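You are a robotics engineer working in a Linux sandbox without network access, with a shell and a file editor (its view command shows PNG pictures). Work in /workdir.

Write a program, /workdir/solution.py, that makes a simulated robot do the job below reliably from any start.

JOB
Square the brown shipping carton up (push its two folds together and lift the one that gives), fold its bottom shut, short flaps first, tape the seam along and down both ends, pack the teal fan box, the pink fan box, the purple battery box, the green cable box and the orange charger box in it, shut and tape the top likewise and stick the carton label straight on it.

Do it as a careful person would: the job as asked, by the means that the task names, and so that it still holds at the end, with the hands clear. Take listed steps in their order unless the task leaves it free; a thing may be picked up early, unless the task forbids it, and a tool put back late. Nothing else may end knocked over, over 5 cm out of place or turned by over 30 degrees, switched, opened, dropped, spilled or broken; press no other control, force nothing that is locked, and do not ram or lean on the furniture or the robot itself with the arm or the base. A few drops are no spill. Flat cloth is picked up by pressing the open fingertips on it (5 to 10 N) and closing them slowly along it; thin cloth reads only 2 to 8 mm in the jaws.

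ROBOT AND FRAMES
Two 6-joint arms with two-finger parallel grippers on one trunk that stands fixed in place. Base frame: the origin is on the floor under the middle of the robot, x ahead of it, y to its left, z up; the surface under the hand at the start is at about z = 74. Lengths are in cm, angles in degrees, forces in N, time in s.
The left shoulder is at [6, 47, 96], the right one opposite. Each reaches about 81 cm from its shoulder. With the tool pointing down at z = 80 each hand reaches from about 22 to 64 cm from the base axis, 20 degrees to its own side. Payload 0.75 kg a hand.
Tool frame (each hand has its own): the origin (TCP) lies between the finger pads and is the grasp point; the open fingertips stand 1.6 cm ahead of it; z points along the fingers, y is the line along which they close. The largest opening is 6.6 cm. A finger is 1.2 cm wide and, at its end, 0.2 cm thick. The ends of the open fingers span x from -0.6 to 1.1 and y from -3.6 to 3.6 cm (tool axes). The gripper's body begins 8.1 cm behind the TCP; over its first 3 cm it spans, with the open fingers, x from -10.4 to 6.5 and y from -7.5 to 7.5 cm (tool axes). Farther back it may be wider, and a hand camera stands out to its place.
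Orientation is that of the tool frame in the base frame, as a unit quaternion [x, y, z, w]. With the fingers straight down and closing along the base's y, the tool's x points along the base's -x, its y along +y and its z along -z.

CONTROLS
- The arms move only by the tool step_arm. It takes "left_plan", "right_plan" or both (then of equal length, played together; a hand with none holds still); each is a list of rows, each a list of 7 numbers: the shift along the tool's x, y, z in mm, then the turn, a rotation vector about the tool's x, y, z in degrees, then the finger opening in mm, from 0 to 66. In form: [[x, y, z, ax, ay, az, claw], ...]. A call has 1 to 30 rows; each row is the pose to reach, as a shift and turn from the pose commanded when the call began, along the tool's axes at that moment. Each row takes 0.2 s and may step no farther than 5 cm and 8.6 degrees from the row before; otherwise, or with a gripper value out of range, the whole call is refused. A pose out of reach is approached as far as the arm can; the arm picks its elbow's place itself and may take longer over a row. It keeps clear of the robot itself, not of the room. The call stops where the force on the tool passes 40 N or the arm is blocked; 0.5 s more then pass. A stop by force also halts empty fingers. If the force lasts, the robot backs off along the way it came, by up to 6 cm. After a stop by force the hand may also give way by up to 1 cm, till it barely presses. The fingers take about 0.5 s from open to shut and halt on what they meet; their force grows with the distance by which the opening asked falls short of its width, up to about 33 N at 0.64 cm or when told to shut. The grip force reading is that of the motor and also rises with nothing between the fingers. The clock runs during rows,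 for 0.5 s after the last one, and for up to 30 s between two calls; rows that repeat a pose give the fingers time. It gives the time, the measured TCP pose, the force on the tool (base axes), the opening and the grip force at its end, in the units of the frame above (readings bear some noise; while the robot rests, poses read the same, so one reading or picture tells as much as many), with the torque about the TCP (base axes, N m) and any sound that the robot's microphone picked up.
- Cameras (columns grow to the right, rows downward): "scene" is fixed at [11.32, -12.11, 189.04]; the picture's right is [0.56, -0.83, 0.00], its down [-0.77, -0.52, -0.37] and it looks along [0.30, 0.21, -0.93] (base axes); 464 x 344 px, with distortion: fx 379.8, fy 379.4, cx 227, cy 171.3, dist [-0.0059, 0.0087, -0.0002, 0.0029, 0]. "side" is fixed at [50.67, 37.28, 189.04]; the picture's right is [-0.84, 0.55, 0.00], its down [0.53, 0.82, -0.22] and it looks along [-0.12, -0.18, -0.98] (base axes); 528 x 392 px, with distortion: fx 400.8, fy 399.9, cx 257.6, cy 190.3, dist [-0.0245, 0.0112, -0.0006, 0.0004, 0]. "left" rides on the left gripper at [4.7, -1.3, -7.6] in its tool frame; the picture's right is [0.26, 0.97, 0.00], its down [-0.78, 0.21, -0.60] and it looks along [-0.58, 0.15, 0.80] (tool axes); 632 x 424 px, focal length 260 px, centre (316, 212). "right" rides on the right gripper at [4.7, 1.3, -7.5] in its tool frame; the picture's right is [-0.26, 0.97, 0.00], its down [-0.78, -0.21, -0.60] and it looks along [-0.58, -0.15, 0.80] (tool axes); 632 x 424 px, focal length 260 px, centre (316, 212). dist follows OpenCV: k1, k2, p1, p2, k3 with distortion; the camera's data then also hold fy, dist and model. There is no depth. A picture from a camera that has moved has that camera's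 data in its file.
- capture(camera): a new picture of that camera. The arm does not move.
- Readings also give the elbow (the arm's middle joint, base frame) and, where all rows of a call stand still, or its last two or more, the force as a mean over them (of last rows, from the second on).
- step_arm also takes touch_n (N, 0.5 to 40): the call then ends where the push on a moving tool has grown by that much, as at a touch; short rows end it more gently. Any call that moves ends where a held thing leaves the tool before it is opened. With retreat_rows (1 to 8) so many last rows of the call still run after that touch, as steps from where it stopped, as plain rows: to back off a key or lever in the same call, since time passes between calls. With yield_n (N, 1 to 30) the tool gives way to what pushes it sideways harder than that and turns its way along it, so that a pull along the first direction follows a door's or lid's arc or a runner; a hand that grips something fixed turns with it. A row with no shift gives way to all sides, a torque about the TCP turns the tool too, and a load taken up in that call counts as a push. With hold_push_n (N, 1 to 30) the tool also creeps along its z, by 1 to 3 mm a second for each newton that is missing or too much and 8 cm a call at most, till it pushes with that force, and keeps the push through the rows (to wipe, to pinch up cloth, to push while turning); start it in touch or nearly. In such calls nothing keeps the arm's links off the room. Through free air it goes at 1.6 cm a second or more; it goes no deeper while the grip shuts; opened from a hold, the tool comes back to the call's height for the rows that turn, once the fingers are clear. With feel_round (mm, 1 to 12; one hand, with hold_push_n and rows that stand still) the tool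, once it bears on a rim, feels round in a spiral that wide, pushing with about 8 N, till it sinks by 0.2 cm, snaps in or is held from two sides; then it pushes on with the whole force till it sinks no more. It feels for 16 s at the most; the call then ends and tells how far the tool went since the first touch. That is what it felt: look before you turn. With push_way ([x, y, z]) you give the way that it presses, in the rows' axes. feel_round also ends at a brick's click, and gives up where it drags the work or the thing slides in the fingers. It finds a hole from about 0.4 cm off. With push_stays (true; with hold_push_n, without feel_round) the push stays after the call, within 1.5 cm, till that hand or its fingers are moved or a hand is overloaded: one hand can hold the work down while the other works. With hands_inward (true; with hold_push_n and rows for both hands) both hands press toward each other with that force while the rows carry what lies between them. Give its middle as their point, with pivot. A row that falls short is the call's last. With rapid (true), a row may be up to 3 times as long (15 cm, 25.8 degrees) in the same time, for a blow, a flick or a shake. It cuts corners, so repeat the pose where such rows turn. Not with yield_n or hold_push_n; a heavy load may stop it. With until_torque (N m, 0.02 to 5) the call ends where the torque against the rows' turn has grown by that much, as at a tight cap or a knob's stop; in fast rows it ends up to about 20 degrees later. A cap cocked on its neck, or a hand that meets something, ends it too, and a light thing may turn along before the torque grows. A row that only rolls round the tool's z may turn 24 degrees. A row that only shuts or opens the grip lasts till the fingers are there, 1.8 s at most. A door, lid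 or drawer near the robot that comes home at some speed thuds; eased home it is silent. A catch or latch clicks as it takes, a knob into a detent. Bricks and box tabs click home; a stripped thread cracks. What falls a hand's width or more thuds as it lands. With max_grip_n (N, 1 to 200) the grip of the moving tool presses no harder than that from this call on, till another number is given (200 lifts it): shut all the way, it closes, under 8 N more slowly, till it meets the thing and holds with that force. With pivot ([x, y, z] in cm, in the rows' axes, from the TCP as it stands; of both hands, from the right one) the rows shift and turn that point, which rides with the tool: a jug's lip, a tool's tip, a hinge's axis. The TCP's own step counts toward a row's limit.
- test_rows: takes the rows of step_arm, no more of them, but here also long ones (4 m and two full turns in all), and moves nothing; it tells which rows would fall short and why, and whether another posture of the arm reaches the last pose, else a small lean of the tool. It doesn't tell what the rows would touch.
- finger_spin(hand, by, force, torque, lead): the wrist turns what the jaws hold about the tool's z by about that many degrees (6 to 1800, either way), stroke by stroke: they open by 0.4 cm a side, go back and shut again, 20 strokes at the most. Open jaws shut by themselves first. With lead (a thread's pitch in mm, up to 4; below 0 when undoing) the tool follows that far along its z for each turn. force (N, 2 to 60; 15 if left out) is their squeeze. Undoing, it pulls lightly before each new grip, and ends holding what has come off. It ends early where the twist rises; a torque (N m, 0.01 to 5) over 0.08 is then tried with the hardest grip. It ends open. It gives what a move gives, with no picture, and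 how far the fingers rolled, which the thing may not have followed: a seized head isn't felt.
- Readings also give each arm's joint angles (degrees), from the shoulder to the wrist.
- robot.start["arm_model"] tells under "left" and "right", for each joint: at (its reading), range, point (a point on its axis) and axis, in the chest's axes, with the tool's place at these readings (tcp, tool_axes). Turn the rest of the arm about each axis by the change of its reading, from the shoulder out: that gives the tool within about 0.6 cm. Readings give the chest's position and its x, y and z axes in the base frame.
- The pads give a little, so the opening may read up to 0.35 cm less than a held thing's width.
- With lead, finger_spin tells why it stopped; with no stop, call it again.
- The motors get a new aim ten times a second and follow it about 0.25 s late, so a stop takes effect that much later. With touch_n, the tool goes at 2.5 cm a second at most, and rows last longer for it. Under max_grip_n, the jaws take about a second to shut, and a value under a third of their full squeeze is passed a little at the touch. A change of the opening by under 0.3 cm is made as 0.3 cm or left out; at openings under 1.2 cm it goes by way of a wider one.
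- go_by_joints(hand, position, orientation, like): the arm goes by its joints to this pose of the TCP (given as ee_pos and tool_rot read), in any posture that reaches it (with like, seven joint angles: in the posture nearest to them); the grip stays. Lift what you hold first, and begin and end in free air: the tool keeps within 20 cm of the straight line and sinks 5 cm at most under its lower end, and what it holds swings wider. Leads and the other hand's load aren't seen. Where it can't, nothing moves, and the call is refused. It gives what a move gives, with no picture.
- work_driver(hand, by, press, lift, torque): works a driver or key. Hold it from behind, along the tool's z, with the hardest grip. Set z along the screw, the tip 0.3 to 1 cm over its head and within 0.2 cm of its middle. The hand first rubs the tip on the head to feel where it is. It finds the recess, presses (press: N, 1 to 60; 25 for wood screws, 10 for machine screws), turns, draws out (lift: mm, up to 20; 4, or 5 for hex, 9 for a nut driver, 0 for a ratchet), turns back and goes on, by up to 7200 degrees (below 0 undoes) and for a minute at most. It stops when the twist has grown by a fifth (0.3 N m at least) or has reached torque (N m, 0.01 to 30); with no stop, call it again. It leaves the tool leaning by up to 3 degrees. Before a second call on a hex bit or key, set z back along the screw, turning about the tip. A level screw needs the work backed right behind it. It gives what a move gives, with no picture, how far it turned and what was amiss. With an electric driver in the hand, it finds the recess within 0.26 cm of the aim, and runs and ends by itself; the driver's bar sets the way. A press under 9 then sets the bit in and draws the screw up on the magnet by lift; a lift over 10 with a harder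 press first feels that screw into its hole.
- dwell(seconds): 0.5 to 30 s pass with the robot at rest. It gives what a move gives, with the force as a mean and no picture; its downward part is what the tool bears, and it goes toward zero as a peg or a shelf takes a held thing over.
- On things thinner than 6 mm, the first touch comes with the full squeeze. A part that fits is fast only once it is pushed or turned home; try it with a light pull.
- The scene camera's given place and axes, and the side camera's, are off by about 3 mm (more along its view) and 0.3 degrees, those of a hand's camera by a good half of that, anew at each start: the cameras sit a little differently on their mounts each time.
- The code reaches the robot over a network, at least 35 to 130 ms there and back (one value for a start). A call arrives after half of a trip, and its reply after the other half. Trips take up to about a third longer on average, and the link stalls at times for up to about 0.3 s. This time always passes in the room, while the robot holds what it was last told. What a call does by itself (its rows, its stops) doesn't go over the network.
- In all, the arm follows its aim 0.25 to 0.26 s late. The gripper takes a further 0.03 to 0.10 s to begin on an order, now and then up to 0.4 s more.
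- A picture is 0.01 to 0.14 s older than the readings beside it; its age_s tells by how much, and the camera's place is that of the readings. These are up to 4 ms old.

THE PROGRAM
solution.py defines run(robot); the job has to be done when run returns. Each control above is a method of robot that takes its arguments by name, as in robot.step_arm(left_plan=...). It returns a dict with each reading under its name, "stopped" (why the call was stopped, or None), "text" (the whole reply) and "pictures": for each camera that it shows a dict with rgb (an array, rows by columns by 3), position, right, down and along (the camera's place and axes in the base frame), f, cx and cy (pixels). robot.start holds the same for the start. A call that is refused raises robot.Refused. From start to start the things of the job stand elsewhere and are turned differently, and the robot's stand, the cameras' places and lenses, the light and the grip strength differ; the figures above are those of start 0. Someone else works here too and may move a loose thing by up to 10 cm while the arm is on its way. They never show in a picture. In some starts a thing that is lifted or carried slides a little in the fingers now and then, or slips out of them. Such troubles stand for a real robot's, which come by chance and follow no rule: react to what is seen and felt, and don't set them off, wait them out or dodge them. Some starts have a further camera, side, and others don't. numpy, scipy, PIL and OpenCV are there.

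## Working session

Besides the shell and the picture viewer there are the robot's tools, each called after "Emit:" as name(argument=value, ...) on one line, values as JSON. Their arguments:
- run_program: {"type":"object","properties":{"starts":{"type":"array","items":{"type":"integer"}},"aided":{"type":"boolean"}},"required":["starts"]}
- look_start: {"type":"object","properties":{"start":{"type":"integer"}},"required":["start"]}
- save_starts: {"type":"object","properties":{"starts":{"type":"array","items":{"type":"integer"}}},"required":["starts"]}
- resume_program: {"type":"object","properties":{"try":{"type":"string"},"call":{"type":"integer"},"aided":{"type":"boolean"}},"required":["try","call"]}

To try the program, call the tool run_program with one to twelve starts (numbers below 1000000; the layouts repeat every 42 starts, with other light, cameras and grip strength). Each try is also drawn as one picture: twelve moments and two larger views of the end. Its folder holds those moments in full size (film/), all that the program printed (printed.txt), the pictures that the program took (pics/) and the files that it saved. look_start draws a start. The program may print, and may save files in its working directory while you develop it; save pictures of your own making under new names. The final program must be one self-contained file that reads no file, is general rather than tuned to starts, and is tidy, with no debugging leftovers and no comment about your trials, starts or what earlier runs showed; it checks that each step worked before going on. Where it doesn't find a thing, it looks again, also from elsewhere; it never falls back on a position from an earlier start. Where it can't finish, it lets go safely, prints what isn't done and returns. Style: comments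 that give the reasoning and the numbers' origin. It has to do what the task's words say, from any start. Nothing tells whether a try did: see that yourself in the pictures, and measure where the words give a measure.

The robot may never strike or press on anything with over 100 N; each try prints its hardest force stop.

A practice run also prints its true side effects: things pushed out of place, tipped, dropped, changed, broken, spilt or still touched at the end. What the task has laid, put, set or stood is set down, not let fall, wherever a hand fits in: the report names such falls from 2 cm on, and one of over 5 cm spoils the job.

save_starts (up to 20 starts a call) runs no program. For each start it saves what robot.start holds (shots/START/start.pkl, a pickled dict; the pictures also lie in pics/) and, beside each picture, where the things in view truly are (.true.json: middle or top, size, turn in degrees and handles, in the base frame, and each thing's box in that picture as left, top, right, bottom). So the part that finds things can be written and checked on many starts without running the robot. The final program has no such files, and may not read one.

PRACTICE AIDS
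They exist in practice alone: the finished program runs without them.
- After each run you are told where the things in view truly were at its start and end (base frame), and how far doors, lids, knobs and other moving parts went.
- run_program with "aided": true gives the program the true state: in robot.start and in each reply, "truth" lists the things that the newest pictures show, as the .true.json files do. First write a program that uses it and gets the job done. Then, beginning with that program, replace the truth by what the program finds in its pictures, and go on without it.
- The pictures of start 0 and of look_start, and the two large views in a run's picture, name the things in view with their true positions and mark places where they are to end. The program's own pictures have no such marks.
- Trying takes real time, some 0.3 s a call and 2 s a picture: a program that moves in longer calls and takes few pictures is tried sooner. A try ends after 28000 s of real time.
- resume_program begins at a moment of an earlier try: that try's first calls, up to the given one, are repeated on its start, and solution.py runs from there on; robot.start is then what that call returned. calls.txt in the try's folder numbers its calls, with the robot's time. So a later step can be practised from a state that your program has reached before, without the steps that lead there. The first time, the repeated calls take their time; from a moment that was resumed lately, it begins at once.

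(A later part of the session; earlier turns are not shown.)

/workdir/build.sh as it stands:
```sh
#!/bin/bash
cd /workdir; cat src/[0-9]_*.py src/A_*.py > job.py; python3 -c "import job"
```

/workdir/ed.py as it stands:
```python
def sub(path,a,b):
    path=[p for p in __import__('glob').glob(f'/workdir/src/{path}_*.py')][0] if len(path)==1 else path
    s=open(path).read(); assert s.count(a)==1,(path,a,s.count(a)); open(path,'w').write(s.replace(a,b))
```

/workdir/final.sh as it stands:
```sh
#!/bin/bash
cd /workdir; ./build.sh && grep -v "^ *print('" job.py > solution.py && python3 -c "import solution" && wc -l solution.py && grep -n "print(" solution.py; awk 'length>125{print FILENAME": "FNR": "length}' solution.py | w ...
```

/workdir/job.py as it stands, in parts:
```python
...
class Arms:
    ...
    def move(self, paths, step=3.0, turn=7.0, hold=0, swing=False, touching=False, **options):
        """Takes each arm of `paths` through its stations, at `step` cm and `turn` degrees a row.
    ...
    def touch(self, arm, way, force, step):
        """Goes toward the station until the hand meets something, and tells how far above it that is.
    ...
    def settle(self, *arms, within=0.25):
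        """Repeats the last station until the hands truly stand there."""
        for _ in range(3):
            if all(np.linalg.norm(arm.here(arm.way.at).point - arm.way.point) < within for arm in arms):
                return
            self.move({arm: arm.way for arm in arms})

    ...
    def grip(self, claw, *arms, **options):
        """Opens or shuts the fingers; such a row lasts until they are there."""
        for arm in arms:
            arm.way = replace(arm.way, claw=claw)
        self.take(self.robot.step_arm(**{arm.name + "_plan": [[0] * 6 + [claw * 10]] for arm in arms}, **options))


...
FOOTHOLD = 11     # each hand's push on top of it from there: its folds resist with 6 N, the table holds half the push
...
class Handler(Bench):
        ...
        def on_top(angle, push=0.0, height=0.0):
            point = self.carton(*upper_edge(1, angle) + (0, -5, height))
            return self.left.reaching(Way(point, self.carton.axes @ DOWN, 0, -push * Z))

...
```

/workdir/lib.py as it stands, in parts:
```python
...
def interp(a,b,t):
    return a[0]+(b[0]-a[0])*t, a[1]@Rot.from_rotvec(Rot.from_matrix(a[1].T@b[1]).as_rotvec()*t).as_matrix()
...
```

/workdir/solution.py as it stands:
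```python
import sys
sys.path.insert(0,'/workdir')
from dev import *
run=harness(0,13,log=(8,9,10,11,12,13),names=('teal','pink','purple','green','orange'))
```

```bash
cd /workdir && for s in 213 215; do echo; echo $s; sed -n '/^== 7/,$p' runs/169_start$s/log.txt | grep -E '^approach|^grip|FAIL|^While|^inside|^   !|pick:.*o[0-6]\.[0-9] ' | grep -vE 'approach:' | sed -E 's/np.float64//g; s/\| .*//' | cut -c1-170 | head -48; done; cat runs/169_start21[35]/printed.txt
```

```text
213
approach teal box [59.8 22.8 85.3] [59.3 22.7 85. ]
grip teal Place(x=(59.266424444063325), y=(22.66290017356946), yaw=(264.9665469953634)) 90 0
#253 pick:1911 L e[0.3 -0.2 0.7] F[-6 4 -0] o6.5 
   ! 256 {'stopped in row 2 (left hand)': 'the force on the tool changed by as much as was asked; the c'} [('58.9 22.1 82.4', '9 -5 -1'), ('27.6 -20.7 109.0', '0 1 0')]
   ! 257 {'stopped in row 3 (left hand)': 'the force on the tool changed by as much as was asked; the c'} [('59.1 22.1 82.4', '-8 4 -1'), ('27.6 -20.7 108.9', '1 0 0')]
#258 pick:1916 L e[0.0 0.0 0.4] F[-9 5 0] o6.5 
While packing the teal box, the fingers missed the teal box.
approach teal box [59.3 22.7 85. ] [54.5 21.  87.4]
approach teal box [54.5 21.  87.4] [54.6 20.9 86.9]
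grip teal Place(x=(54.559529327958074), y=(20.925341786585843), yaw=(266.9253573936887)) 90 0
#267 pick:1911 L e[0.2 0.2 0.6] F[1 -2 3] o6.5 
#270 pick:1914 L e[0.1 -0.1 0.1] F[-1 0 6] o5.7 
inside teal 55
approach pink box [ 53.5  42.  -29.5] [ 53.4  41.9 -29.4]
grip pink Place(x=(53.360902539478744), y=(41.90697190537272), yaw=(-29.360002996461475)) 90 0
#288 pick:1911 L e[0.3 -0.1 0.1] F[1 0 1] o6.6 
#293 pick:1916 L e[0.2 0.0 0.6] F[1 0 3] o6.6 
While packing the pink box, the fingers missed the pink box.
approach pink box [ 53.4  41.9 -29.4] [ 53.3  41.9 -29.4]
grip pink Place(x=(53.32769741538636), y=(41.893954310197515), yaw=(-29.445651094560915)) 90 0
#298 pick:1911 L e[-0.0 -0.1 0.2] F[1 -0 1] o6.6 
#301 pick:1914 L e[0.0 -0.0 -0.0] F[4 -0 7] o5.7 
inside pink 81
approach purple box [41.2 30.3 -4.7] [ 41.5  31.9 -27.2]
approach purple box [ 41.5  31.9 -27.2] [ 41.4  31.8 -27.4]
grip purple Place(x=(41.36385377333271), y=(31.7884968976311), yaw=(-27.451673263258385)) 75 0
#327 pick:1911 L e[-0.2 0.6 0.1] F[-4 1 -0] o5.5 
#331 pick:1914 L e[0.0 -0.0 -0.1] F[-4 3 0] o3.9 
inside purple 18
approach green box [33.8 44.6  2.5] [33.8 44.6  2.2]
grip green Place(x=(33.81756098666808), y=(44.55555774351429), yaw=(2.24758337270562)) 82 0
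#349 pick:1911 L e[-0.2 -0.1 0.4] F[-3 0 1] o5.5 
#352 pick:1914 L e[0.1 0.1 -0.2] F[-3 -0 1] o3.8 
inside green 20
approach orange box [29.3 54.8 32.4] [29.3 54.6 31.9]
grip orange Place(x=(29.28138207517686), y=(54.61507654283236), yaw=(31.91299896332957)) 106 7
#371 pick:1911 L e[0.4 -0.1 0.2] F[0 0 2] o6.1 
#376 pick:1914 L e[0.1 0.1 0.1] F[2 0 5] o4.1 
inside orange 39

215
approach teal box [ 55.3  41.7 -13.3] [ 55.1  41.6 -13.1]
grip teal Place(x=(55.097664225674194), y=(41.570940175178684), yaw=(-13.140711197302025)) 90 0
#255 pick:1911 L e[0.2 -0.2 0.3] F[0 1 3] o6.5 
#258 pick:1914 L e[-0.0 -0.1 0.1] F[-4 0 2] o5.7 
inside teal 60
approach pink box [32.8 44.5  2.7] [32.7 44.3  1.8]
grip pink Place(x=(32.70971955601106), y=(44.27574595589099), yaw=(1.8125039653435095)) 90 0
#276 pick:1911 L e[0.3 -0.1 0.1] F[0 -0 2] o6.6 
#280 pick:1914 L e[-0.2 -0.1 0.1] F[-1 1 9] o5.7 
inside pink 70
approach purple box [51.4 30.7 20.6] [51.3 30.9 18.6]
grip purple Place(x=(51.29809525573748), y=(30.860635725389006), yaw=(18.654790726093097)) 75 0
#302 pick:1911 L e[0.1 -0.0 0.1] F[-4 2 2] o5.5 
#305 pick:1914 L e[0.0 0.0 0.0] F[-4 2 2] o3.9 
inside purple 19
approach green box [ 27.4  53.8 -81.2] [ 27.5  53.7 -81. ]
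grip green Place(x=(27.487428864631916), y=(53.658651852715565), yaw=(98.9645201057237)) 75 0
#323 pick:1911 L e[0.1 -0.3 0.1] F[1 -0 2] o5.5 
#326 pick:1914 L e[0.1 -0.2 0.0] F[-0 -1 3] o3.8 
inside green 16
approach orange box [44.9 53.6 15.5] [44.9 53.5 14.8]
grip orange Place(x=(44.90464777944277), y=(53.53317622041561), yaw=(14.7694380542994)) 106 0
#345 pick:1911 L e[0.1 0.2 -0.3] F[-5 -0 2] o5.7 
#350 pick:1914 L e[0.4 -0.1 0.6] F[0 0 6] o4.1 
inside orange 45
```

```bash
cd /workdir && python3 - <<'E'
from ed import sub
sub('8','''        if self.arms.touch(left, grip, 8, step=1) < 0.6:
            self.arms.grip(0, left)
''','''        if self.arms.touch(left, grip, 8, step=1) < min(0.7 * berth.depth, 1.2):  # else a fingertip is on the box
            self.move({left: grip})
            self.arms.settle(left, within=0.2)
            self.arms.grip(0, left)
''')
sub('5','''        self.move({self.left: [on_top(a, np.interp(a, (85, 100, 125), (7, FOOTHOLD, 2))) for a in np.linspace(start, 137, 8)]}, step=1)
''','''        self.move({self.left: [on_top(a, np.interp(a, (85, 100, 125), (7, FOOTHOLD, 2)))
                               for a in np.linspace(start, 137, 8)]}, step=1)
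''')
E
./final.sh; cp solution.py tmp/final170.py
```

```text
2144 solution.py
1694:                print(f"While putting the tape gun back, {trouble}.")
1800:                print(f"While taping, {trouble}.")
1964:                print(f"While packing the {colour} box, {trouble}.")
2106:                print(f"While letting go, {trouble}.")
2115:                print(f"While {name}, {trouble}.")
2144:    print("Not done: " + "; ".join(name for name, _ in steps) + "." if steps else "The carton is packed and labelled.")
11
```

Emit:
run_program(starts=[222,223,224,225,226,227,228,229,230,231,232,233])

```text
start 222: the program ran to its end; ended at 889 s after 582 calls; force stops 0; side effects: none; picture: runs/170_start222/film.png
truly, at the start (base frame, cm): brown shipping carton middle [39.0, 14.0, 74.2], turned -90.0 degrees; teal fan box middle [51.2, 33.5, 77.3], turned -24.0 degrees; brown shipping carton inside top [34.5, 14.0, 83.3], turned -90.0 degrees; pink fan box middle [46.1, 50.7, 77.3], turned 161.0 degrees; purple battery box middle [58.9, 23.2, 75.2], turned -177.0 degrees; green cable box middle [31.0, 39.2, 75.2], turned -3.0 degrees; orange charger box middle [28.5, 50.1, 75.7], turned -27.0 degrees; carton label middle [49.5, -39.0, 81.5], turned -90.0 degrees; brown shipping carton back bottom flap middle [29.4, -4.0, 75.2], turned to 0.0 degrees (shut 90.0, open 0.0); brown shipping carton back wall middle [39.0, -4.0, 75.2], turned to 178.0 degrees (shut 90.0, open 0.0); brown shipping carton front bottom flap middle [29.4, 14.0, 74.2], turned to 0.0 degrees (shut 90.0, open 0.0); brown shipping carton left bottom flap middle [29.8, 17.5, 74.9], turned to 0.0 degrees (shut 90.0, open 0.0); brown shipping carton left wall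 middle [39.0, 17.5, 74.9], turned to 2.0 degrees (shut 90.0, open 0.0); brown shipping carton back top flap middle [48.6, -4.0, 75.2], turned to 0.0 degrees (shut 90.0, open 0.0); brown shipping carton front top flap middle [48.6, 14.0, 74.2], turned to 0.0 degrees (shut 90.0, open 0.0); brown shipping carton left top flap middle [48.2, 17.5, 74.9], turned to 0.0 degrees (shut 90.0, open 0.0)
truly, at the end (base frame, cm): brown shipping carton middle [49.4, 2.4, 79.2], turned -99.0 degrees; carton label middle [44.7, 3.4, 84.5], turned -8.0 degrees; brown shipping carton right top flap middle [39.1, -4.3, 83.9], turned to 90.0 degrees (shut 90.0, open 0.0); brown shipping carton left top flap middle [41.6, 11.7, 83.9], turned to 90.0 degrees (shut 90.0, open 0.0); brown shipping carton right wall middle [38.4, -8.9, 79.2], turned to 89.2 degrees (shut 90.0, open 0.0); brown shipping carton left wall middle [42.2, 16.2, 79.2], turned to 89.2 degrees (shut 90.0, open 0.0); brown shipping carton back top flap middle [35.7, 4.3, 84.3], turned to 90.2 degrees (shut 90.0, open 0.0); red tape gun middle [41.1, -25.5, 76.9], turned 11.0 degrees; brown shipping carton front top flap middle [44.9, 3.1, 84.3], turned to 90.3 degrees (shut 90.0, open 0.0); brown shipping carton back wall middle [31.2, 5.0, 79.2], turned to 90.8 degrees (shut 90.0, open 0.0); label feeder middle [52.1, -39.0, 77.7], turned -90.0 degrees
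truly, parts that move: brown shipping carton back bottom flap turns from 90 (shut) to 0 (open) degrees: 0 at the start, -0.5 to 90.3 on the way, 90 at the end; brown shipping carton back wall turns from 90 (shut) to 0 (open) degrees: 178 at the start, 45 to 178 on the way, 90.8 at the end; brown shipping carton front bottom flap turns from 90 (shut) to 0 (open) degrees: 0 at the start, 0 to 90.3 on the way, 90 at the end; brown shipping carton left bottom flap turns from 90 (shut) to 0 (open) degrees: 0 at the start, -1.5 to 109.7 on the way, 89.8 at the end; brown shipping carton left wall turns from 90 (shut) to 0 (open) degrees: 2 at the start, 2 to 135 on the way, 89.2 at the end; brown shipping carton back top flap turns from 90 (shut) to 0 (open) degrees: 0 at the start, -18.3 to 90.3 on the way, 90.2 at the end; brown shipping carton front top flap turns from 90 (shut) to 0 (open) degrees: 0 at the start, -16.9 to 90.3 on the way, 90.3 at the end; brown shipping carton left top flap turns from 90 (shut) to 0 (open) degrees: 0 at the start, -2.3 to 105.9 on the way, 90 at the end
While packing the teal box, the fingers missed the teal box.
While packing the teal box, the fingers missed the teal box.
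The carton is packed and labelled.

start 223: the program ran to its end; ended at 914 s after 573 calls; force stops 0; side effects: none; picture: runs/170_start223/film.png
truly, at the start (base frame, cm): brown shipping carton middle [31.7, 21.4, 74.2], turned -85.0 degrees; teal fan box middle [54.3, 35.9, 77.3], turned 176.0 degrees; brown shipping carton inside top [27.3, 21.0, 83.3], turned -85.0 degrees; pink fan box middle [52.5, 50.7, 77.3], turned -108.0 degrees; purple battery box middle [24.6, 47.3, 75.2], turned 79.0 degrees; green cable box middle [35.6, 38.8, 75.2], turned -166.0 degrees; orange charger box middle [32.9, 48.0, 75.7], turned -128.0 degrees; carton label middle [59.6, -34.6, 81.5], turned -96.0 degrees; brown shipping carton back wall middle [33.1, 3.4, 75.2], turned to 178.0 degrees (shut 90.0, open 0.0); brown shipping carton right wall middle [33.4, -0.1, 74.5], turned to 2.0 degrees (shut 90.0, open 0.0); brown shipping carton back top flap middle [42.7, 4.2, 75.2], turned to 0.0 degrees (shut 90.0, open 0.0); brown shipping carton right top flap middle [42.6, 0.7, 74.5], turned to -0.0 degrees (shut 90.0, open 0.0); brown shipping carton back bottom flap middle [23.5, 2.7, 75.2], turned to 0.0 degrees (shut 90.0, open 0.0); brown shipping carton right bottom flap middle [24.2, -0.8, 74.5], turned to -0.0 degrees (shut 90.0, open 0.0); brown shipping carton front top flap middle [41.3, 22.1, 74.2], turned to 0.0 degrees (shut 90.0, open 0.0); brown shipping carton left wall middle [31.4, 24.9, 74.9], turned to 2.0 degrees (shut 90.0, open 0.0)
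truly, at the end (base frame, cm): brown shipping carton middle [49.1, 2.9, 79.2], turned -98.0 degrees; carton label middle [44.3, 3.5, 84.5], turned -7.0 degrees; brown shipping carton right top flap middle [39.1, -3.7, 83.9], turned to 90.0 degrees (shut 90.0, open 0.0); brown shipping carton left top flap middle [41.0, 12.4, 83.9], turned to 90.0 degrees (shut 90.0, open 0.0); brown shipping carton right wall middle [38.4, -8.2, 79.2], turned to 91.8 degrees (shut 90.0, open 0.0); brown shipping carton back top flap middle [35.5, 5.3, 84.3], turned to 90.2 degrees (shut 90.0, open 0.0); brown shipping carton left wall middle [41.8, 16.9, 79.2], turned to 91.8 degrees (shut 90.0, open 0.0); red tape gun middle [39.4, -28.0, 76.9], turned 12.0 degrees; brown shipping carton back wall middle [31.0, 5.9, 79.2], turned to 88.2 degrees (shut 90.0, open 0.0); brown shipping carton front top flap middle [44.6, 3.5, 84.3], turned to 90.3 degrees (shut 90.0, open 0.0)
truly, parts that move: brown shipping carton back wall turns from 90 (shut) to 0 (open) degrees: 178 at the start, 45 to 178 on the way, 88.2 at the end; brown shipping carton right wall turns from 90 (shut) to 0 (open) degrees: 2 at the start, 2 to 135 on the way, 91.8 at the end; brown shipping carton back top flap turns from 90 (shut) to 0 (open) degrees: 0 at the start, -15.9 to 90.3 on the way, 90.2 at the end; brown shipping carton right top flap turns from 90 (shut) to 0 (open) degrees: -0 at the start, -0.1 to 105.9 on the way, 90 at the end; brown shipping carton back bottom flap turns from 90 (shut) to 0 (open) degrees: 0 at the start, -1.4 to 90.3 on the way, 90 at the end; brown shipping carton right bottom flap turns from 90 (shut) to 0 (open) degrees: -0 at the start, -0.9 to 110.6 on the way, 89.8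 at the end; brown shipping carton front top flap turns from 90 (shut) to 0 (open) degrees: 0 at the start, -18.1 to 90.3 on the way, 90.3 at the end; brown shipping carton left wall turns from 90 (shut) to 0 (open) degrees: 2 at the start, 2 to 135 on the way, 91.8 at the end
The carton is packed and labelled.

start 224: the program ran to its end; ended at 955 s after 593 calls; force stops 0; side effects: none; picture: runs/170_start224/film.png
truly, at the start (base frame, cm): brown shipping carton middle [35.3, 16.2, 74.2], turned -83.0 degrees; teal fan box middle [49.3, 39.8, 77.3], turned 12.0 degrees; brown shipping carton inside top [30.9, 15.6, 83.3], turned -83.0 degrees; pink fan box middle [53.5, 55.6, 77.3], turned 62.0 degrees; purple battery box middle [29.0, 42.8, 75.2], turned 102.0 degrees; green cable box middle [40.5, 54.9, 75.2], turned 36.0 degrees; orange charger box middle [30.2, 53.4, 75.7], turned 106.0 degrees; carton label middle [38.8, -35.6, 81.5], turned -89.0 degrees; label feeder middle [41.4, -35.5, 77.7], turned -89.0 degrees; brown shipping carton left wall middle [34.9, 19.7, 74.9], turned to 2.0 degrees (shut 90.0, open 0.0); brown shipping carton left top flap middle [44.1, 20.9, 74.9], turned to 0.0 degrees (shut 90.0, open 0.0); brown shipping carton left bottom flap middle [25.7, 18.5, 74.9], turned to 0.0 degrees (shut 90.0, open 0.0); brown shipping carton front top flap middle [44.9, 17.4, 74.2], turned to 0.0 degrees (shut 90.0, open 0.0); brown shipping carton front bottom flap middle [25.8, 15.0, 74.2], turned to 0.0 degrees (shut 90.0, open 0.0); red tape gun middle [45.8, -18.7, 76.9], turned -2.0 degrees; wide plug middle [46.8, -74.4, 74.4], turned -90.0 degrees
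truly, at the end (base frame, cm): brown shipping carton middle [49.5, 3.1, 79.2], turned -97.0 degrees; carton label middle [45.0, 3.3, 84.5], turned -7.0 degrees; brown shipping carton right top flap middle [39.3, -4.1, 83.9], turned to 90.0 degrees (shut 90.0, open 0.0); brown shipping carton left top flap middle [41.4, 12.0, 83.9], turned to 90.0 degrees (shut 90.0, open 0.0); brown shipping carton right wall middle [38.9, -8.7, 79.2], turned to 88.8 degrees (shut 90.0, open 0.0); brown shipping carton left wall middle [41.8, 16.5, 79.2], turned to 88.8 degrees (shut 90.0, open 0.0); brown shipping carton back top flap middle [35.8, 4.3, 84.3], turned to 90.3 degrees (shut 90.0, open 0.0); label feeder middle [41.4, -35.5, 77.7], turned -89.0 degrees; red tape gun middle [45.6, -18.4, 76.9], turned -1.0 degrees; brown shipping carton front top flap middle [45.0, 3.6, 84.3], turned to 90.3 degrees (shut 90.0, open 0.0); brown shipping carton back wall middle [31.2, 4.8, 79.2], turned to 91.2 degrees (shut 90.0, open 0.0)
truly, parts that move: brown shipping carton left wall turns from 90 (shut) to 0 (open) degrees: 2 at the start, 2 to 135 on the way, 88.8 at the end; brown shipping carton left top flap turns from 90 (shut) to 0 (open) degrees: 0 at the start, -1.2 to 105.9 on the way, 90 at the end; brown shipping carton left bottom flap turns from 90 (shut) to 0 (open) degrees: 0 at the start, -1.5 to 109.9 on the way, 89.8 at the end; brown shipping carton front top flap turns from 90 (shut) to 0 (open) degrees: 0 at the start, -18.8 to 90.3 on the way, 90.3 at the end; brown shipping carton front bottom flap turns from 90 (shut) to 0 (open) degrees: 0 at the start, 0 to 90.3 on the way, 90 at the end; brown shipping carton right wall turns from 90 (shut) to 0 (open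) degrees: 2 at the start, 2 to 135 on the way, 88.8 at the end; brown shipping carton back bottom flap turns from 90 (shut) to 0 (open) degrees: 0 at the start, -1.5 to 90.3 on the way, 90 at the end; brown shipping carton back wall turns from 90 (shut) to 0 (open) degrees: 178 at the start, 45 to 178 on the way, 91.2 at the end
While packing the purple box, the arm was stopped: stopped in row 6 (left hand): the held thing left the tool; the commanded pose is now the measured one.
The carton is packed and labelled.

start 225: the program ran to its end; ended at 906 s after 574 calls; force stops 0; side effects: none; picture: runs/170_start225/film.png
truly, at the start (base frame, cm): brown shipping carton middle [37.1, 12.1, 74.2], turned -90.0 degrees; teal fan box middle [46.0, 32.3, 77.3], turned 5.0 degrees; brown shipping carton inside top [32.6, 12.2, 83.3], turned -90.0 degrees; pink fan box middle [47.7, 44.6, 77.3], turned 152.0 degrees; purple battery box middle [28.6, 30.2, 75.2], turned 150.0 degrees; green cable box middle [26.6, 41.4, 75.2], turned 146.0 degrees; orange charger box middle [29.9, 52.9, 75.7], turned -117.0 degrees; carton label middle [37.9, -41.3, 81.5], turned -121.0 degrees; brown shipping carton back bottom flap middle [27.3, -5.8, 75.2], turned to 0.0 degrees (shut 90.0, open 0.0); brown shipping carton front bottom flap middle [27.4, 12.2, 74.2], turned to 0.0 degrees (shut 90.0, open 0.0); brown shipping carton left bottom flap middle [27.9, 15.7, 74.9], turned to 0.0 degrees (shut 90.0, open 0.0); brown shipping carton back wall middle [36.9, -5.8, 75.2], turned to 178.0 degrees (shut 90.0, open 0.0); brown shipping carton left wall middle [37.1, 15.7, 74.9], turned to 2.0 degrees (shut 90.0, open 0.0); brown shipping carton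 back top flap middle [46.6, -5.9, 75.2], turned to 0.0 degrees (shut 90.0, open 0.0); brown shipping carton front top flap middle [46.7, 12.1, 74.2], turned to 0.0 degrees (shut 90.0, open 0.0); brown shipping carton left top flap middle [46.3, 15.6, 74.9], turned to 0.0 degrees (shut 90.0, open 0.0)
truly, at the end (base frame, cm): brown shipping carton middle [53.8, 0.9, 79.2], turned -97.0 degrees; carton label middle [48.8, 1.8, 84.5], turned -8.0 degrees; brown shipping carton right top flap middle [43.9, -5.9, 83.9], turned to 90.0 degrees (shut 90.0, open 0.0); brown shipping carton right wall middle [43.3, -10.5, 79.2], turned to 91.2 degrees (shut 90.0, open 0.0); brown shipping carton left top flap middle [45.6, 10.2, 83.9], turned to 90.0 degrees (shut 90.0, open 0.0); brown shipping carton back top flap middle [40.2, 2.9, 84.3], turned to 90.3 degrees (shut 90.0, open 0.0); brown shipping carton left wall middle [46.2, 14.7, 79.2], turned to 91.2 degrees (shut 90.0, open 0.0); brown shipping carton back wall middle [35.7, 3.4, 79.2], turned to 88.8 degrees (shut 90.0, open 0.0); brown shipping carton front top flap middle [49.3, 1.4, 84.3], turned to 90.3 degrees (shut 90.0, open 0.0); red tape gun middle [47.4, -25.9, 76.9], turned -3.0 degrees; label feeder middle [40.1, -42.6, 77.7], turned -121.0 degrees
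truly, parts that move: brown shipping carton back bottom flap turns from 90 (shut) to 0 (open) degrees: 0 at the start, -0.6 to 90.3 on the way, 90 at the end; brown shipping carton front bottom flap turns from 90 (shut) to 0 (open) degrees: 0 at the start, 0 to 90.3 on the way, 90 at the end; brown shipping carton left bottom flap turns from 90 (shut) to 0 (open) degrees: 0 at the start, -0.8 to 110 on the way, 89.8 at the end; brown shipping carton back wall turns from 90 (shut) to 0 (open) degrees: 178 at the start, 45 to 178 on the way, 88.8 at the end; brown shipping carton left wall turns from 90 (shut) to 0 (open) degrees: 2 at the start, 2 to 135 on the way, 91.2 at the end; brown shipping carton back top flap turns from 90 (shut) to 0 (open) degrees: 0 at the start, -16.9 to 90.3 on the way, 90.3 at the end; brown shipping carton front top flap turns from 90 (shut) to 0 (open) degrees: 0 at the start, -19 to 90.3 on the way, 90.3 at the end; brown shipping carton left top flap turns from 90 (shut) to 0 (open) degrees: 0 at the start, -0.4 to 105.8 on the way, 90 at the end
The carton is packed and labelled.

start 226: the program ran to its end; ended at 919 s after 590 calls; force stops 0; side effects: none; picture: runs/170_start226/film.png
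truly, at the start (base frame, cm): brown shipping carton middle [36.6, 16.0, 74.2], turned -95.0 degrees; teal fan box middle [58.8, 23.0, 77.3], turned -85.0 degrees; brown shipping carton inside top [32.2, 16.3, 83.3], turned -95.0 degrees; pink fan box middle [50.6, 51.0, 77.3], turned -155.0 degrees; purple battery box middle [44.3, 32.9, 75.2], turned -1.0 degrees; green cable box middle [34.8, 45.3, 75.2], turned -179.0 degrees; orange charger box middle [34.6, 33.8, 75.7], turned 159.0 degrees; carton label middle [61.8, -26.8, 81.5], turned -96.0 degrees; brown shipping carton back wall middle [35.1, -2.0, 75.2], turned to 178.0 degrees (shut 90.0, open 0.0); brown shipping carton back bottom flap middle [25.5, -1.2, 75.2], turned to 0.0 degrees (shut 90.0, open 0.0); brown shipping carton back top flap middle [44.7, -2.8, 75.2], turned to 0.0 degrees (shut 90.0, open 0.0); brown shipping carton front bottom flap middle [27.0, 16.8, 74.2], turned to 0.0 degrees (shut 90.0, open 0.0); brown shipping carton left wall middle [36.9, 19.5, 74.9], turned to 2.0 degrees (shut 90.0, open 0.0); brown shipping carton front top flap middle [46.2, 15.2, 74.2], turned to 0.0 degrees (shut 90.0, open 0.0); brown shipping carton left bottom flap middle [27.7, 20.2, 74.9], turned to 0.0 degrees (shut 90.0, open 0.0); brown shipping carton left top flap middle [46.1, 18.7, 74.9], turned to 0.0 degrees (shut 90.0, open 0.0)
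truly, at the end (base frame, cm): brown shipping carton middle [48.6, 2.4, 79.2], turned -96.0 degrees; carton label middle [43.5, 3.6, 84.5], turned -6.0 degrees; brown shipping carton right top flap middle [38.7, -4.7, 83.9], turned to 90.0 degrees (shut 90.0, open 0.0); brown shipping carton left top flap middle [40.2, 11.4, 83.9], turned to 90.0 degrees (shut 90.0, open 0.0); brown shipping carton right wall middle [38.2, -9.3, 79.2], turned to 90.2 degrees (shut 90.0, open 0.0); brown shipping carton left wall middle [40.7, 16.0, 79.2], turned to 90.2 degrees (shut 90.0, open 0.0); brown shipping carton back top flap middle [34.9, 3.8, 84.3], turned to 90.3 degrees (shut 90.0, open 0.0); red tape gun middle [39.5, -24.6, 76.9], turned -6.0 degrees; brown shipping carton front top flap middle [44.1, 2.9, 84.3], turned to 90.3 degrees (shut 90.0, open 0.0); brown shipping carton back wall middle [30.3, 4.3, 79.2], turned to 89.8 degrees (shut 90.0, open 0.0)
truly, parts that move: brown shipping carton back wall turns from 90 (shut) to 0 (open) degrees: 178 at the start, 45 to 178 on the way, 89.8 at the end; brown shipping carton back bottom flap turns from 90 (shut) to 0 (open) degrees: 0 at the start, -1.1 to 90.3 on the way, 90 at the end; brown shipping carton back top flap turns from 90 (shut) to 0 (open) degrees: 0 at the start, -16.6 to 90.3 on the way, 90.3 at the end; brown shipping carton front bottom flap turns from 90 (shut) to 0 (open) degrees: 0 at the start, 0 to 90.3 on the way, 90 at the end; brown shipping carton left wall turns from 90 (shut) to 0 (open) degrees: 2 at the start, 2 to 135 on the way, 90.2 at the end; brown shipping carton front top flap turns from 90 (shut) to 0 (open) degrees: 0 at the start, -18.4 to 90.3 on the way, 90.3 at the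 end; brown shipping carton left bottom flap turns from 90 (shut) to 0 (open) degrees: 0 at the start, -0.9 to 110 on the way, 89.8 at the end; brown shipping carton left top flap turns from 90 (shut) to 0 (open) degrees: 0 at the start, -0.6 to 105.8 on the way, 90 at the end
The carton is packed and labelled.

start 227: the program ran to its end; ended at 889 s after 572 calls; force stops 0; side effects: none; picture: runs/170_start227/film.png
truly, at the start (base frame, cm): brown shipping carton middle [36.2, 12.0, 74.2], turned -94.0 degrees; teal fan box middle [48.9, 31.9, 77.3], turned -178.0 degrees; brown shipping carton inside top [31.7, 12.4, 83.3], turned -94.0 degrees; pink fan box middle [51.9, 47.7, 77.3], turned -61.0 degrees; purple battery box middle [27.9, 32.0, 75.2], turned 135.0 degrees; green cable box middle [25.9, 43.4, 75.2], turned -89.0 degrees; orange charger box middle [37.4, 48.0, 75.7], turned -45.0 degrees; carton label middle [58.7, -40.3, 81.5], turned -97.0 degrees; brown shipping carton back bottom flap middle [25.3, -5.2, 75.2], turned to 0.0 degrees (shut 90.0, open 0.0); brown shipping carton back wall middle [34.9, -5.9, 75.2], turned to 178.0 degrees (shut 90.0, open 0.0); brown shipping carton front bottom flap middle [26.5, 12.7, 74.2], turned to 0.0 degrees (shut 90.0, open 0.0); brown shipping carton right bottom flap middle [25.4, -8.8, 74.5], turned to -0.0 degrees (shut 90.0, open 0.0); brown shipping carton left bottom flap middle [27.2, 16.2, 74.9], turned to 0.0 degrees (shut 90.0, open 0.0); brown shipping carton right wall middle [34.6, -9.4, 74.5], turned to 2.0 degrees (shut 90.0, open 0.0); brown shipping carton left wall middle [36.4, 15.5, 74.9], turned to 2.0 degrees (shut 90.0, open 0.0); brown shipping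 carton back top flap middle [44.5, -6.6, 75.2], turned to 0.0 degrees (shut 90.0, open 0.0)
truly, at the end (base frame, cm): brown shipping carton middle [49.4, 2.3, 79.2], turned -98.0 degrees; carton label middle [44.8, 3.1, 84.5], turned -8.0 degrees; brown shipping carton right top flap middle [39.1, -4.6, 83.9], turned to 90.0 degrees (shut 90.0, open 0.0); brown shipping carton left top flap middle [41.4, 11.5, 83.9], turned to 90.0 degrees (shut 90.0, open 0.0); brown shipping carton right wall middle [38.5, -9.1, 79.2], turned to 89.0 degrees (shut 90.0, open 0.0); brown shipping carton left wall middle [42.0, 16.0, 79.2], turned to 89.0 degrees (shut 90.0, open 0.0); brown shipping carton back top flap middle [35.7, 3.9, 84.3], turned to 90.3 degrees (shut 90.0, open 0.0); brown shipping carton front top flap middle [44.9, 2.9, 84.3], turned to 90.3 degrees (shut 90.0, open 0.0); brown shipping carton back wall middle [31.1, 4.5, 79.2], turned to 91.0 degrees (shut 90.0, open 0.0); red tape gun middle [48.7, -27.3, 76.9], turned -1.0 degrees
truly, parts that move: brown shipping carton back bottom flap turns from 90 (shut) to 0 (open) degrees: 0 at the start, -1.1 to 90.3 on the way, 90 at the end; brown shipping carton back wall turns from 90 (shut) to 0 (open) degrees: 178 at the start, 45 to 178 on the way, 91 at the end; brown shipping carton front bottom flap turns from 90 (shut) to 0 (open) degrees: 0 at the start, 0 to 90.3 on the way, 90 at the end; brown shipping carton right bottom flap turns from 90 (shut) to 0 (open) degrees: -0 at the start, -0.1 to 110.7 on the way, 89.8 at the end; brown shipping carton left bottom flap turns from 90 (shut) to 0 (open) degrees: 0 at the start, -0.6 to 109.7 on the way, 89.8 at the end; brown shipping carton right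 wall turns from 90 (shut) to 0 (open) degrees: 2 at the start, 2 to 135 on the way, 89 at the end; brown shipping carton left wall turns from 90 (shut) to 0 (open) degrees: 2 at the start, 2 to 135 on the way, 89 at the end; brown shipping carton back top flap turns from 90 (shut) to 0 (open) degrees: 0 at the start, -18.9 to 90.3 on the way, 90.3 at the end
The carton is packed and labelled.

start 228: the program ran to its end; ended at 901 s after 574 calls; force stops 0; side effects: none; picture: runs/170_start228/film.png
truly, at the start (base frame, cm): brown shipping carton middle [31.4, 11.9, 74.2], turned -86.0 degrees; teal fan box middle [46.1, 33.6, 77.3], turned 7.0 degrees; brown shipping carton inside top [27.0, 11.6, 83.3], turned -86.0 degrees; pink fan box middle [47.3, 42.6, 77.3], turned 2.0 degrees; purple battery box middle [37.8, 52.5, 75.2], turned 69.0 degrees; green cable box middle [24.9, 30.9, 75.2], turned 73.0 degrees; orange charger box middle [28.4, 48.0, 75.7], turned -68.0 degrees; carton label middle [61.4, -36.2, 81.5], turned -89.0 degrees; brown shipping carton back wall middle [32.7, -6.0, 75.2], turned to 178.0 degrees (shut 90.0, open 0.0); brown shipping carton back bottom flap middle [23.1, -6.7, 75.2], turned to 0.0 degrees (shut 90.0, open 0.0); brown shipping carton right wall middle [33.0, -9.5, 74.5], turned to 2.0 degrees (shut 90.0, open 0.0); brown shipping carton right bottom flap middle [23.7, -10.2, 74.5], turned to -0.0 degrees (shut 90.0, open 0.0); brown shipping carton front bottom flap middle [21.8, 11.2, 74.2], turned to 0.0 degrees (shut 90.0, open 0.0); brown shipping carton back top flap middle [42.3, -5.3, 75.2], turned to 0.0 degrees (shut 90.0, open 0.0); brown shipping carton left wall middle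 [31.2, 15.4, 74.9], turned to 2.0 degrees (shut 90.0, open 0.0); brown shipping carton left bottom flap middle [21.9, 14.8, 74.9], turned to 0.0 degrees (shut 90.0, open 0.0)
truly, at the end (base frame, cm): brown shipping carton middle [48.2, 5.2, 79.2], turned -91.0 degrees; carton label middle [43.8, 5.6, 84.5], turned -1.0 degrees; brown shipping carton left top flap middle [39.2, 13.6, 83.9], turned to 90.0 degrees (shut 90.0, open 0.0); brown shipping carton right top flap middle [38.9, -2.6, 83.9], turned to 90.0 degrees (shut 90.0, open 0.0); brown shipping carton left wall middle [39.3, 18.2, 79.2], turned to 90.2 degrees (shut 90.0, open 0.0); brown shipping carton right wall middle [38.7, -7.2, 79.2], turned to 90.2 degrees (shut 90.0, open 0.0); brown shipping carton back top flap middle [34.4, 5.6, 84.3], turned to 90.1 degrees (shut 90.0, open 0.0); red tape gun middle [40.4, -25.4, 76.9], turned 14.0 degrees; brown shipping carton front top flap middle [43.6, 5.3, 84.3], turned to 90.3 degrees (shut 90.0, open 0.0); brown shipping carton back wall middle [29.8, 5.7, 79.2], turned to 89.8 degrees (shut 90.0, open 0.0)
truly, parts that move: brown shipping carton back wall turns from 90 (shut) to 0 (open) degrees: 178 at the start, 45 to 178 on the way, 89.8 at the end; brown shipping carton back bottom flap turns from 90 (shut) to 0 (open) degrees: 0 at the start, -1.5 to 90.3 on the way, 90 at the end; brown shipping carton right wall turns from 90 (shut) to 0 (open) degrees: 2 at the start, 2 to 135 on the way, 90.2 at the end; brown shipping carton right bottom flap turns from 90 (shut) to 0 (open) degrees: -0 at the start, -1.3 to 110.8 on the way, 89.7 at the end; brown shipping carton front bottom flap turns from 90 (shut) to 0 (open) degrees: 0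 at the start, -1.2 to 90.3 on the way, 90 at the end; brown shipping carton back top flap turns from 90 (shut) to 0 (open) degrees: 0 at the start, -18.8 to 90.3 on the way, 90.1 at the end; brown shipping carton left wall turns from 90 (shut) to 0 (open) degrees: 2 at the start, 2 to 135 on the way, 90.2 at the end; brown shipping carton left bottom flap turns from 90 (shut) to 0 (open) degrees: 0 at the start, -2.2 to 109.6 on the way, 89.8 at the end
The carton is packed and labelled.

start 229: the program ran to its end; ended at 910 s after 575 calls; force stops 0; side effects: none; picture: runs/170_start229/film.png
truly, at the start (base frame, cm): brown shipping carton middle [31.5, 12.6, 74.2], turned -71.0 degrees; teal fan box middle [45.7, 33.6, 77.3], turned -8.0 degrees; brown shipping carton inside top [27.3, 11.2, 83.3], turned -71.0 degrees; pink fan box middle [48.6, 43.6, 77.3], turned -180.0 degrees; purple battery box middle [26.0, 30.7, 75.2], turned 2.0 degrees; green cable box middle [37.1, 53.9, 75.2], turned 174.0 degrees; orange charger box middle [30.5, 41.6, 75.7], turned 69.0 degrees; carton label middle [44.3, -43.5, 81.5], turned -123.0 degrees; brown shipping carton back bottom flap middle [28.1, -7.5, 75.2], turned to 0.0 degrees (shut 90.0, open 0.0); brown shipping carton front bottom flap middle [22.4, 9.5, 74.2], turned to 0.0 degrees (shut 90.0, open 0.0); brown shipping carton back wall middle [37.2, -4.5, 75.2], turned to 178.0 degrees (shut 90.0, open 0.0); brown shipping carton left bottom flap middle [21.6, 13.0, 74.9], turned to 0.0 degrees (shut 90.0, open 0.0); brown shipping carton left wall middle [30.4, 15.9, 74.9], turned to 2.0 degrees (shut 90.0, open 0.0); brown shipping carton right bottom flap middle [29.6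, -10.7, 74.5], turned to -0.0 degrees (shut 90.0, open 0.0); brown shipping carton right wall middle [38.4, -7.8, 74.5], turned to 2.0 degrees (shut 90.0, open 0.0); brown shipping carton back top flap middle [46.4, -1.4, 75.2], turned to 0.0 degrees (shut 90.0, open 0.0)
truly, at the end (base frame, cm): brown shipping carton middle [49.9, 2.6, 79.2], turned -98.0 degrees; carton label middle [45.2, 3.2, 84.5], turned -7.0 degrees; brown shipping carton right top flap middle [39.6, -4.3, 83.9], turned to 90.0 degrees (shut 90.0, open 0.0); brown shipping carton left top flap middle [41.9, 11.8, 83.9], turned to 90.0 degrees (shut 90.0, open 0.0); brown shipping carton right wall middle [39.0, -8.8, 79.2], turned to 89.2 degrees (shut 90.0, open 0.0); brown shipping carton left wall middle [42.5, 16.3, 79.2], turned to 89.2 degrees (shut 90.0, open 0.0); brown shipping carton back top flap middle [36.2, 4.3, 84.3], turned to 90.3 degrees (shut 90.0, open 0.0); red tape gun middle [46.1, -23.2, 76.9], turned 6.0 degrees; brown shipping carton back wall middle [31.7, 4.9, 79.2], turned to 90.8 degrees (shut 90.0, open 0.0); brown shipping carton front top flap middle [45.4, 3.3, 84.3], turned to 90.3 degrees (shut 90.0, open 0.0); label feeder middle [46.5, -44.9, 77.7], turned -123.0 degrees
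truly, parts that move: brown shipping carton back bottom flap turns from 90 (shut) to 0 (open) degrees: 0 at the start, -1.5 to 90.3 on the way, 90 at the end; brown shipping carton front bottom flap turns from 90 (shut) to 0 (open) degrees: 0 at the start, 0 to 90.5 on the way, 90 at the end; brown shipping carton back wall turns from 90 (shut) to 0 (open) degrees: 178 at the start, 45 to 178 on the way, 90.8 at the end; brown shipping carton left bottom flap turns from 90 (shut) to 0 (open) degrees: 0 at the start, -0.8 to 109.8 on the way, 89.8 at the end; brown shipping carton left wall turns from 90 (shut) to 0 (open) degrees: 2 at the start, 2 to 135 on the way, 89.2 at the end; brown shipping carton right bottom flap turns from 90 (shut) to 0 (open) degrees: -0 at the start, -1.1 to 110.7 on the way, 89.8 at the end; brown shipping carton right wall turns from 90 (shut) to 0 (open) degrees: 2 at the start, 2 to 135 on the way, 89.2 at the end; brown shipping carton back top flap turns from 90 (shut) to 0 (open) degrees: 0 at the start, -17.9 to 90.3 on the way, 90.3 at the end
The carton is packed and labelled.

start 230: the program ran to its end; ended at 884 s after 572 calls; force stops 0; side effects: none; picture: runs/170_start230/film.png
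truly, at the start (base frame, cm): teal fan box middle [46.2, 33.0, 77.3], turned 5.0 degrees; brown shipping carton inside top [40.1, 14.6, 83.3], turned -90.0 degrees; pink fan box middle [55.2, 44.0, 77.3], turned 12.0 degrees; purple battery box middle [30.4, 35.3, 75.2], turned -31.0 degrees; green cable box middle [38.2, 48.9, 75.2], turned 84.0 degrees; orange charger box middle [25.2, 48.3, 75.7], turned -69.0 degrees; carton label middle [47.8, -43.0, 81.5], turned -79.0 degrees; brown shipping carton back bottom flap middle [34.9, -3.4, 75.2], turned to 0.0 degrees (shut 90.0, open 0.0); brown shipping carton right bottom flap middle [35.3, -6.9, 74.5], turned to -0.0 degrees (shut 90.0, open 0.0); brown shipping carton front bottom flap middle [34.9, 14.6, 74.2], turned to 0.0 degrees (shut 90.0, open 0.0); brown shipping carton left bottom flap middle [35.3, 18.1, 74.9], turned to 0.0 degrees (shut 90.0, open 0.0); brown shipping carton back wall middle [44.6, -3.4, 75.2], turned to 178.0 degrees (shut 90.0, open 0.0); brown shipping carton left wall middle [44.5, 18.1, 74.9], turned to 2.0 degrees (shut 90.0, open 0.0); brown shipping carton back top flap middle [54.2, -3.4, 75.2], turned to 0.0 degrees (shut 90.0, open 0.0); brown shipping carton right top flap middle [53.8, -6.9, 74.5], turned to -0.0 degrees (shut 90.0, open 0.0); brown shipping carton front top flap middle [54.2, 14.6, 74.2], turned to 0.0 degrees (shut 90.0, open 0.0)
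truly, at the end (base frame, cm): brown shipping carton middle [49.0, 3.3, 79.2], turned -96.0 degrees; carton label middle [44.7, 3.8, 84.5], turned -7.0 degrees; brown shipping carton right top flap middle [38.9, -4.0, 83.9], turned to 90.0 degrees (shut 90.0, open 0.0); brown shipping carton left top flap middle [40.7, 12.1, 83.9], turned to 90.0 degrees (shut 90.0, open 0.0); brown shipping carton right wall middle [38.5, -8.5, 79.2], turned to 89.0 degrees (shut 90.0, open 0.0); brown shipping carton left wall middle [41.1, 16.7, 79.2], turned to 89.0 degrees (shut 90.0, open 0.0); brown shipping carton back top flap middle [35.2, 4.4, 84.3], turned to 89.9 degrees (shut 90.0, open 0.0); red tape gun middle [41.0, -25.3, 76.9], turned 9.0 degrees; brown shipping carton back wall middle [30.7, 4.9, 79.2], turned to 91.0 degrees (shut 90.0, open 0.0); brown shipping carton front top flap middle [44.4, 3.8, 84.3], turned to 90.3 degrees (shut 90.0, open 0.0); brown shipping carton back bottom flap middle [35.2, 4.4, 74.2], turned to 90.0 degrees (shut 90.0, open 0.0); label feeder middle [50.3, -42.4, 77.7], turned -79.0 degrees
truly, parts that move: brown shipping carton back bottom flap turns from 90 (shut) to 0 (open) degrees: 0 at the start, -1.2 to 90.3 on the way, 90 at the end; brown shipping carton right bottom flap turns from 90 (shut) to 0 (open) degrees: -0 at the start, -1.9 to 110.5 on the way, 89.7 at the end; brown shipping carton front bottom flap turns from 90 (shut) to 0 (open) degrees: 0 at the start, 0 to 90.3 on the way, 90 at the end; brown shipping carton left bottom flap turns from 90 (shut) to 0 (open) degrees: 0 at the start, -1.8 to 109.3 on the way, 89.8 at the end; brown shipping carton back wall turns from 90 (shut) to 0 (open) degrees: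 178 at the start, 45 to 178 on the way, 91 at the end; brown shipping carton left wall turns from 90 (shut) to 0 (open) degrees: 2 at the start, 2 to 135 on the way, 89 at the end; brown shipping carton back top flap turns from 90 (shut) to 0 (open) degrees: 0 at the start, -18.2 to 90.3 on the way, 89.9 at the end; brown shipping carton right top flap turns from 90 (shut) to 0 (open) degrees: -0 at the start, -2 to 105.8 on the way, 90 at the end
The carton is packed and labelled.

start 231: the program ran to its end; ended at 1045 s after 622 calls; force stops 0; side effects: none; picture: runs/170_start231/film.png
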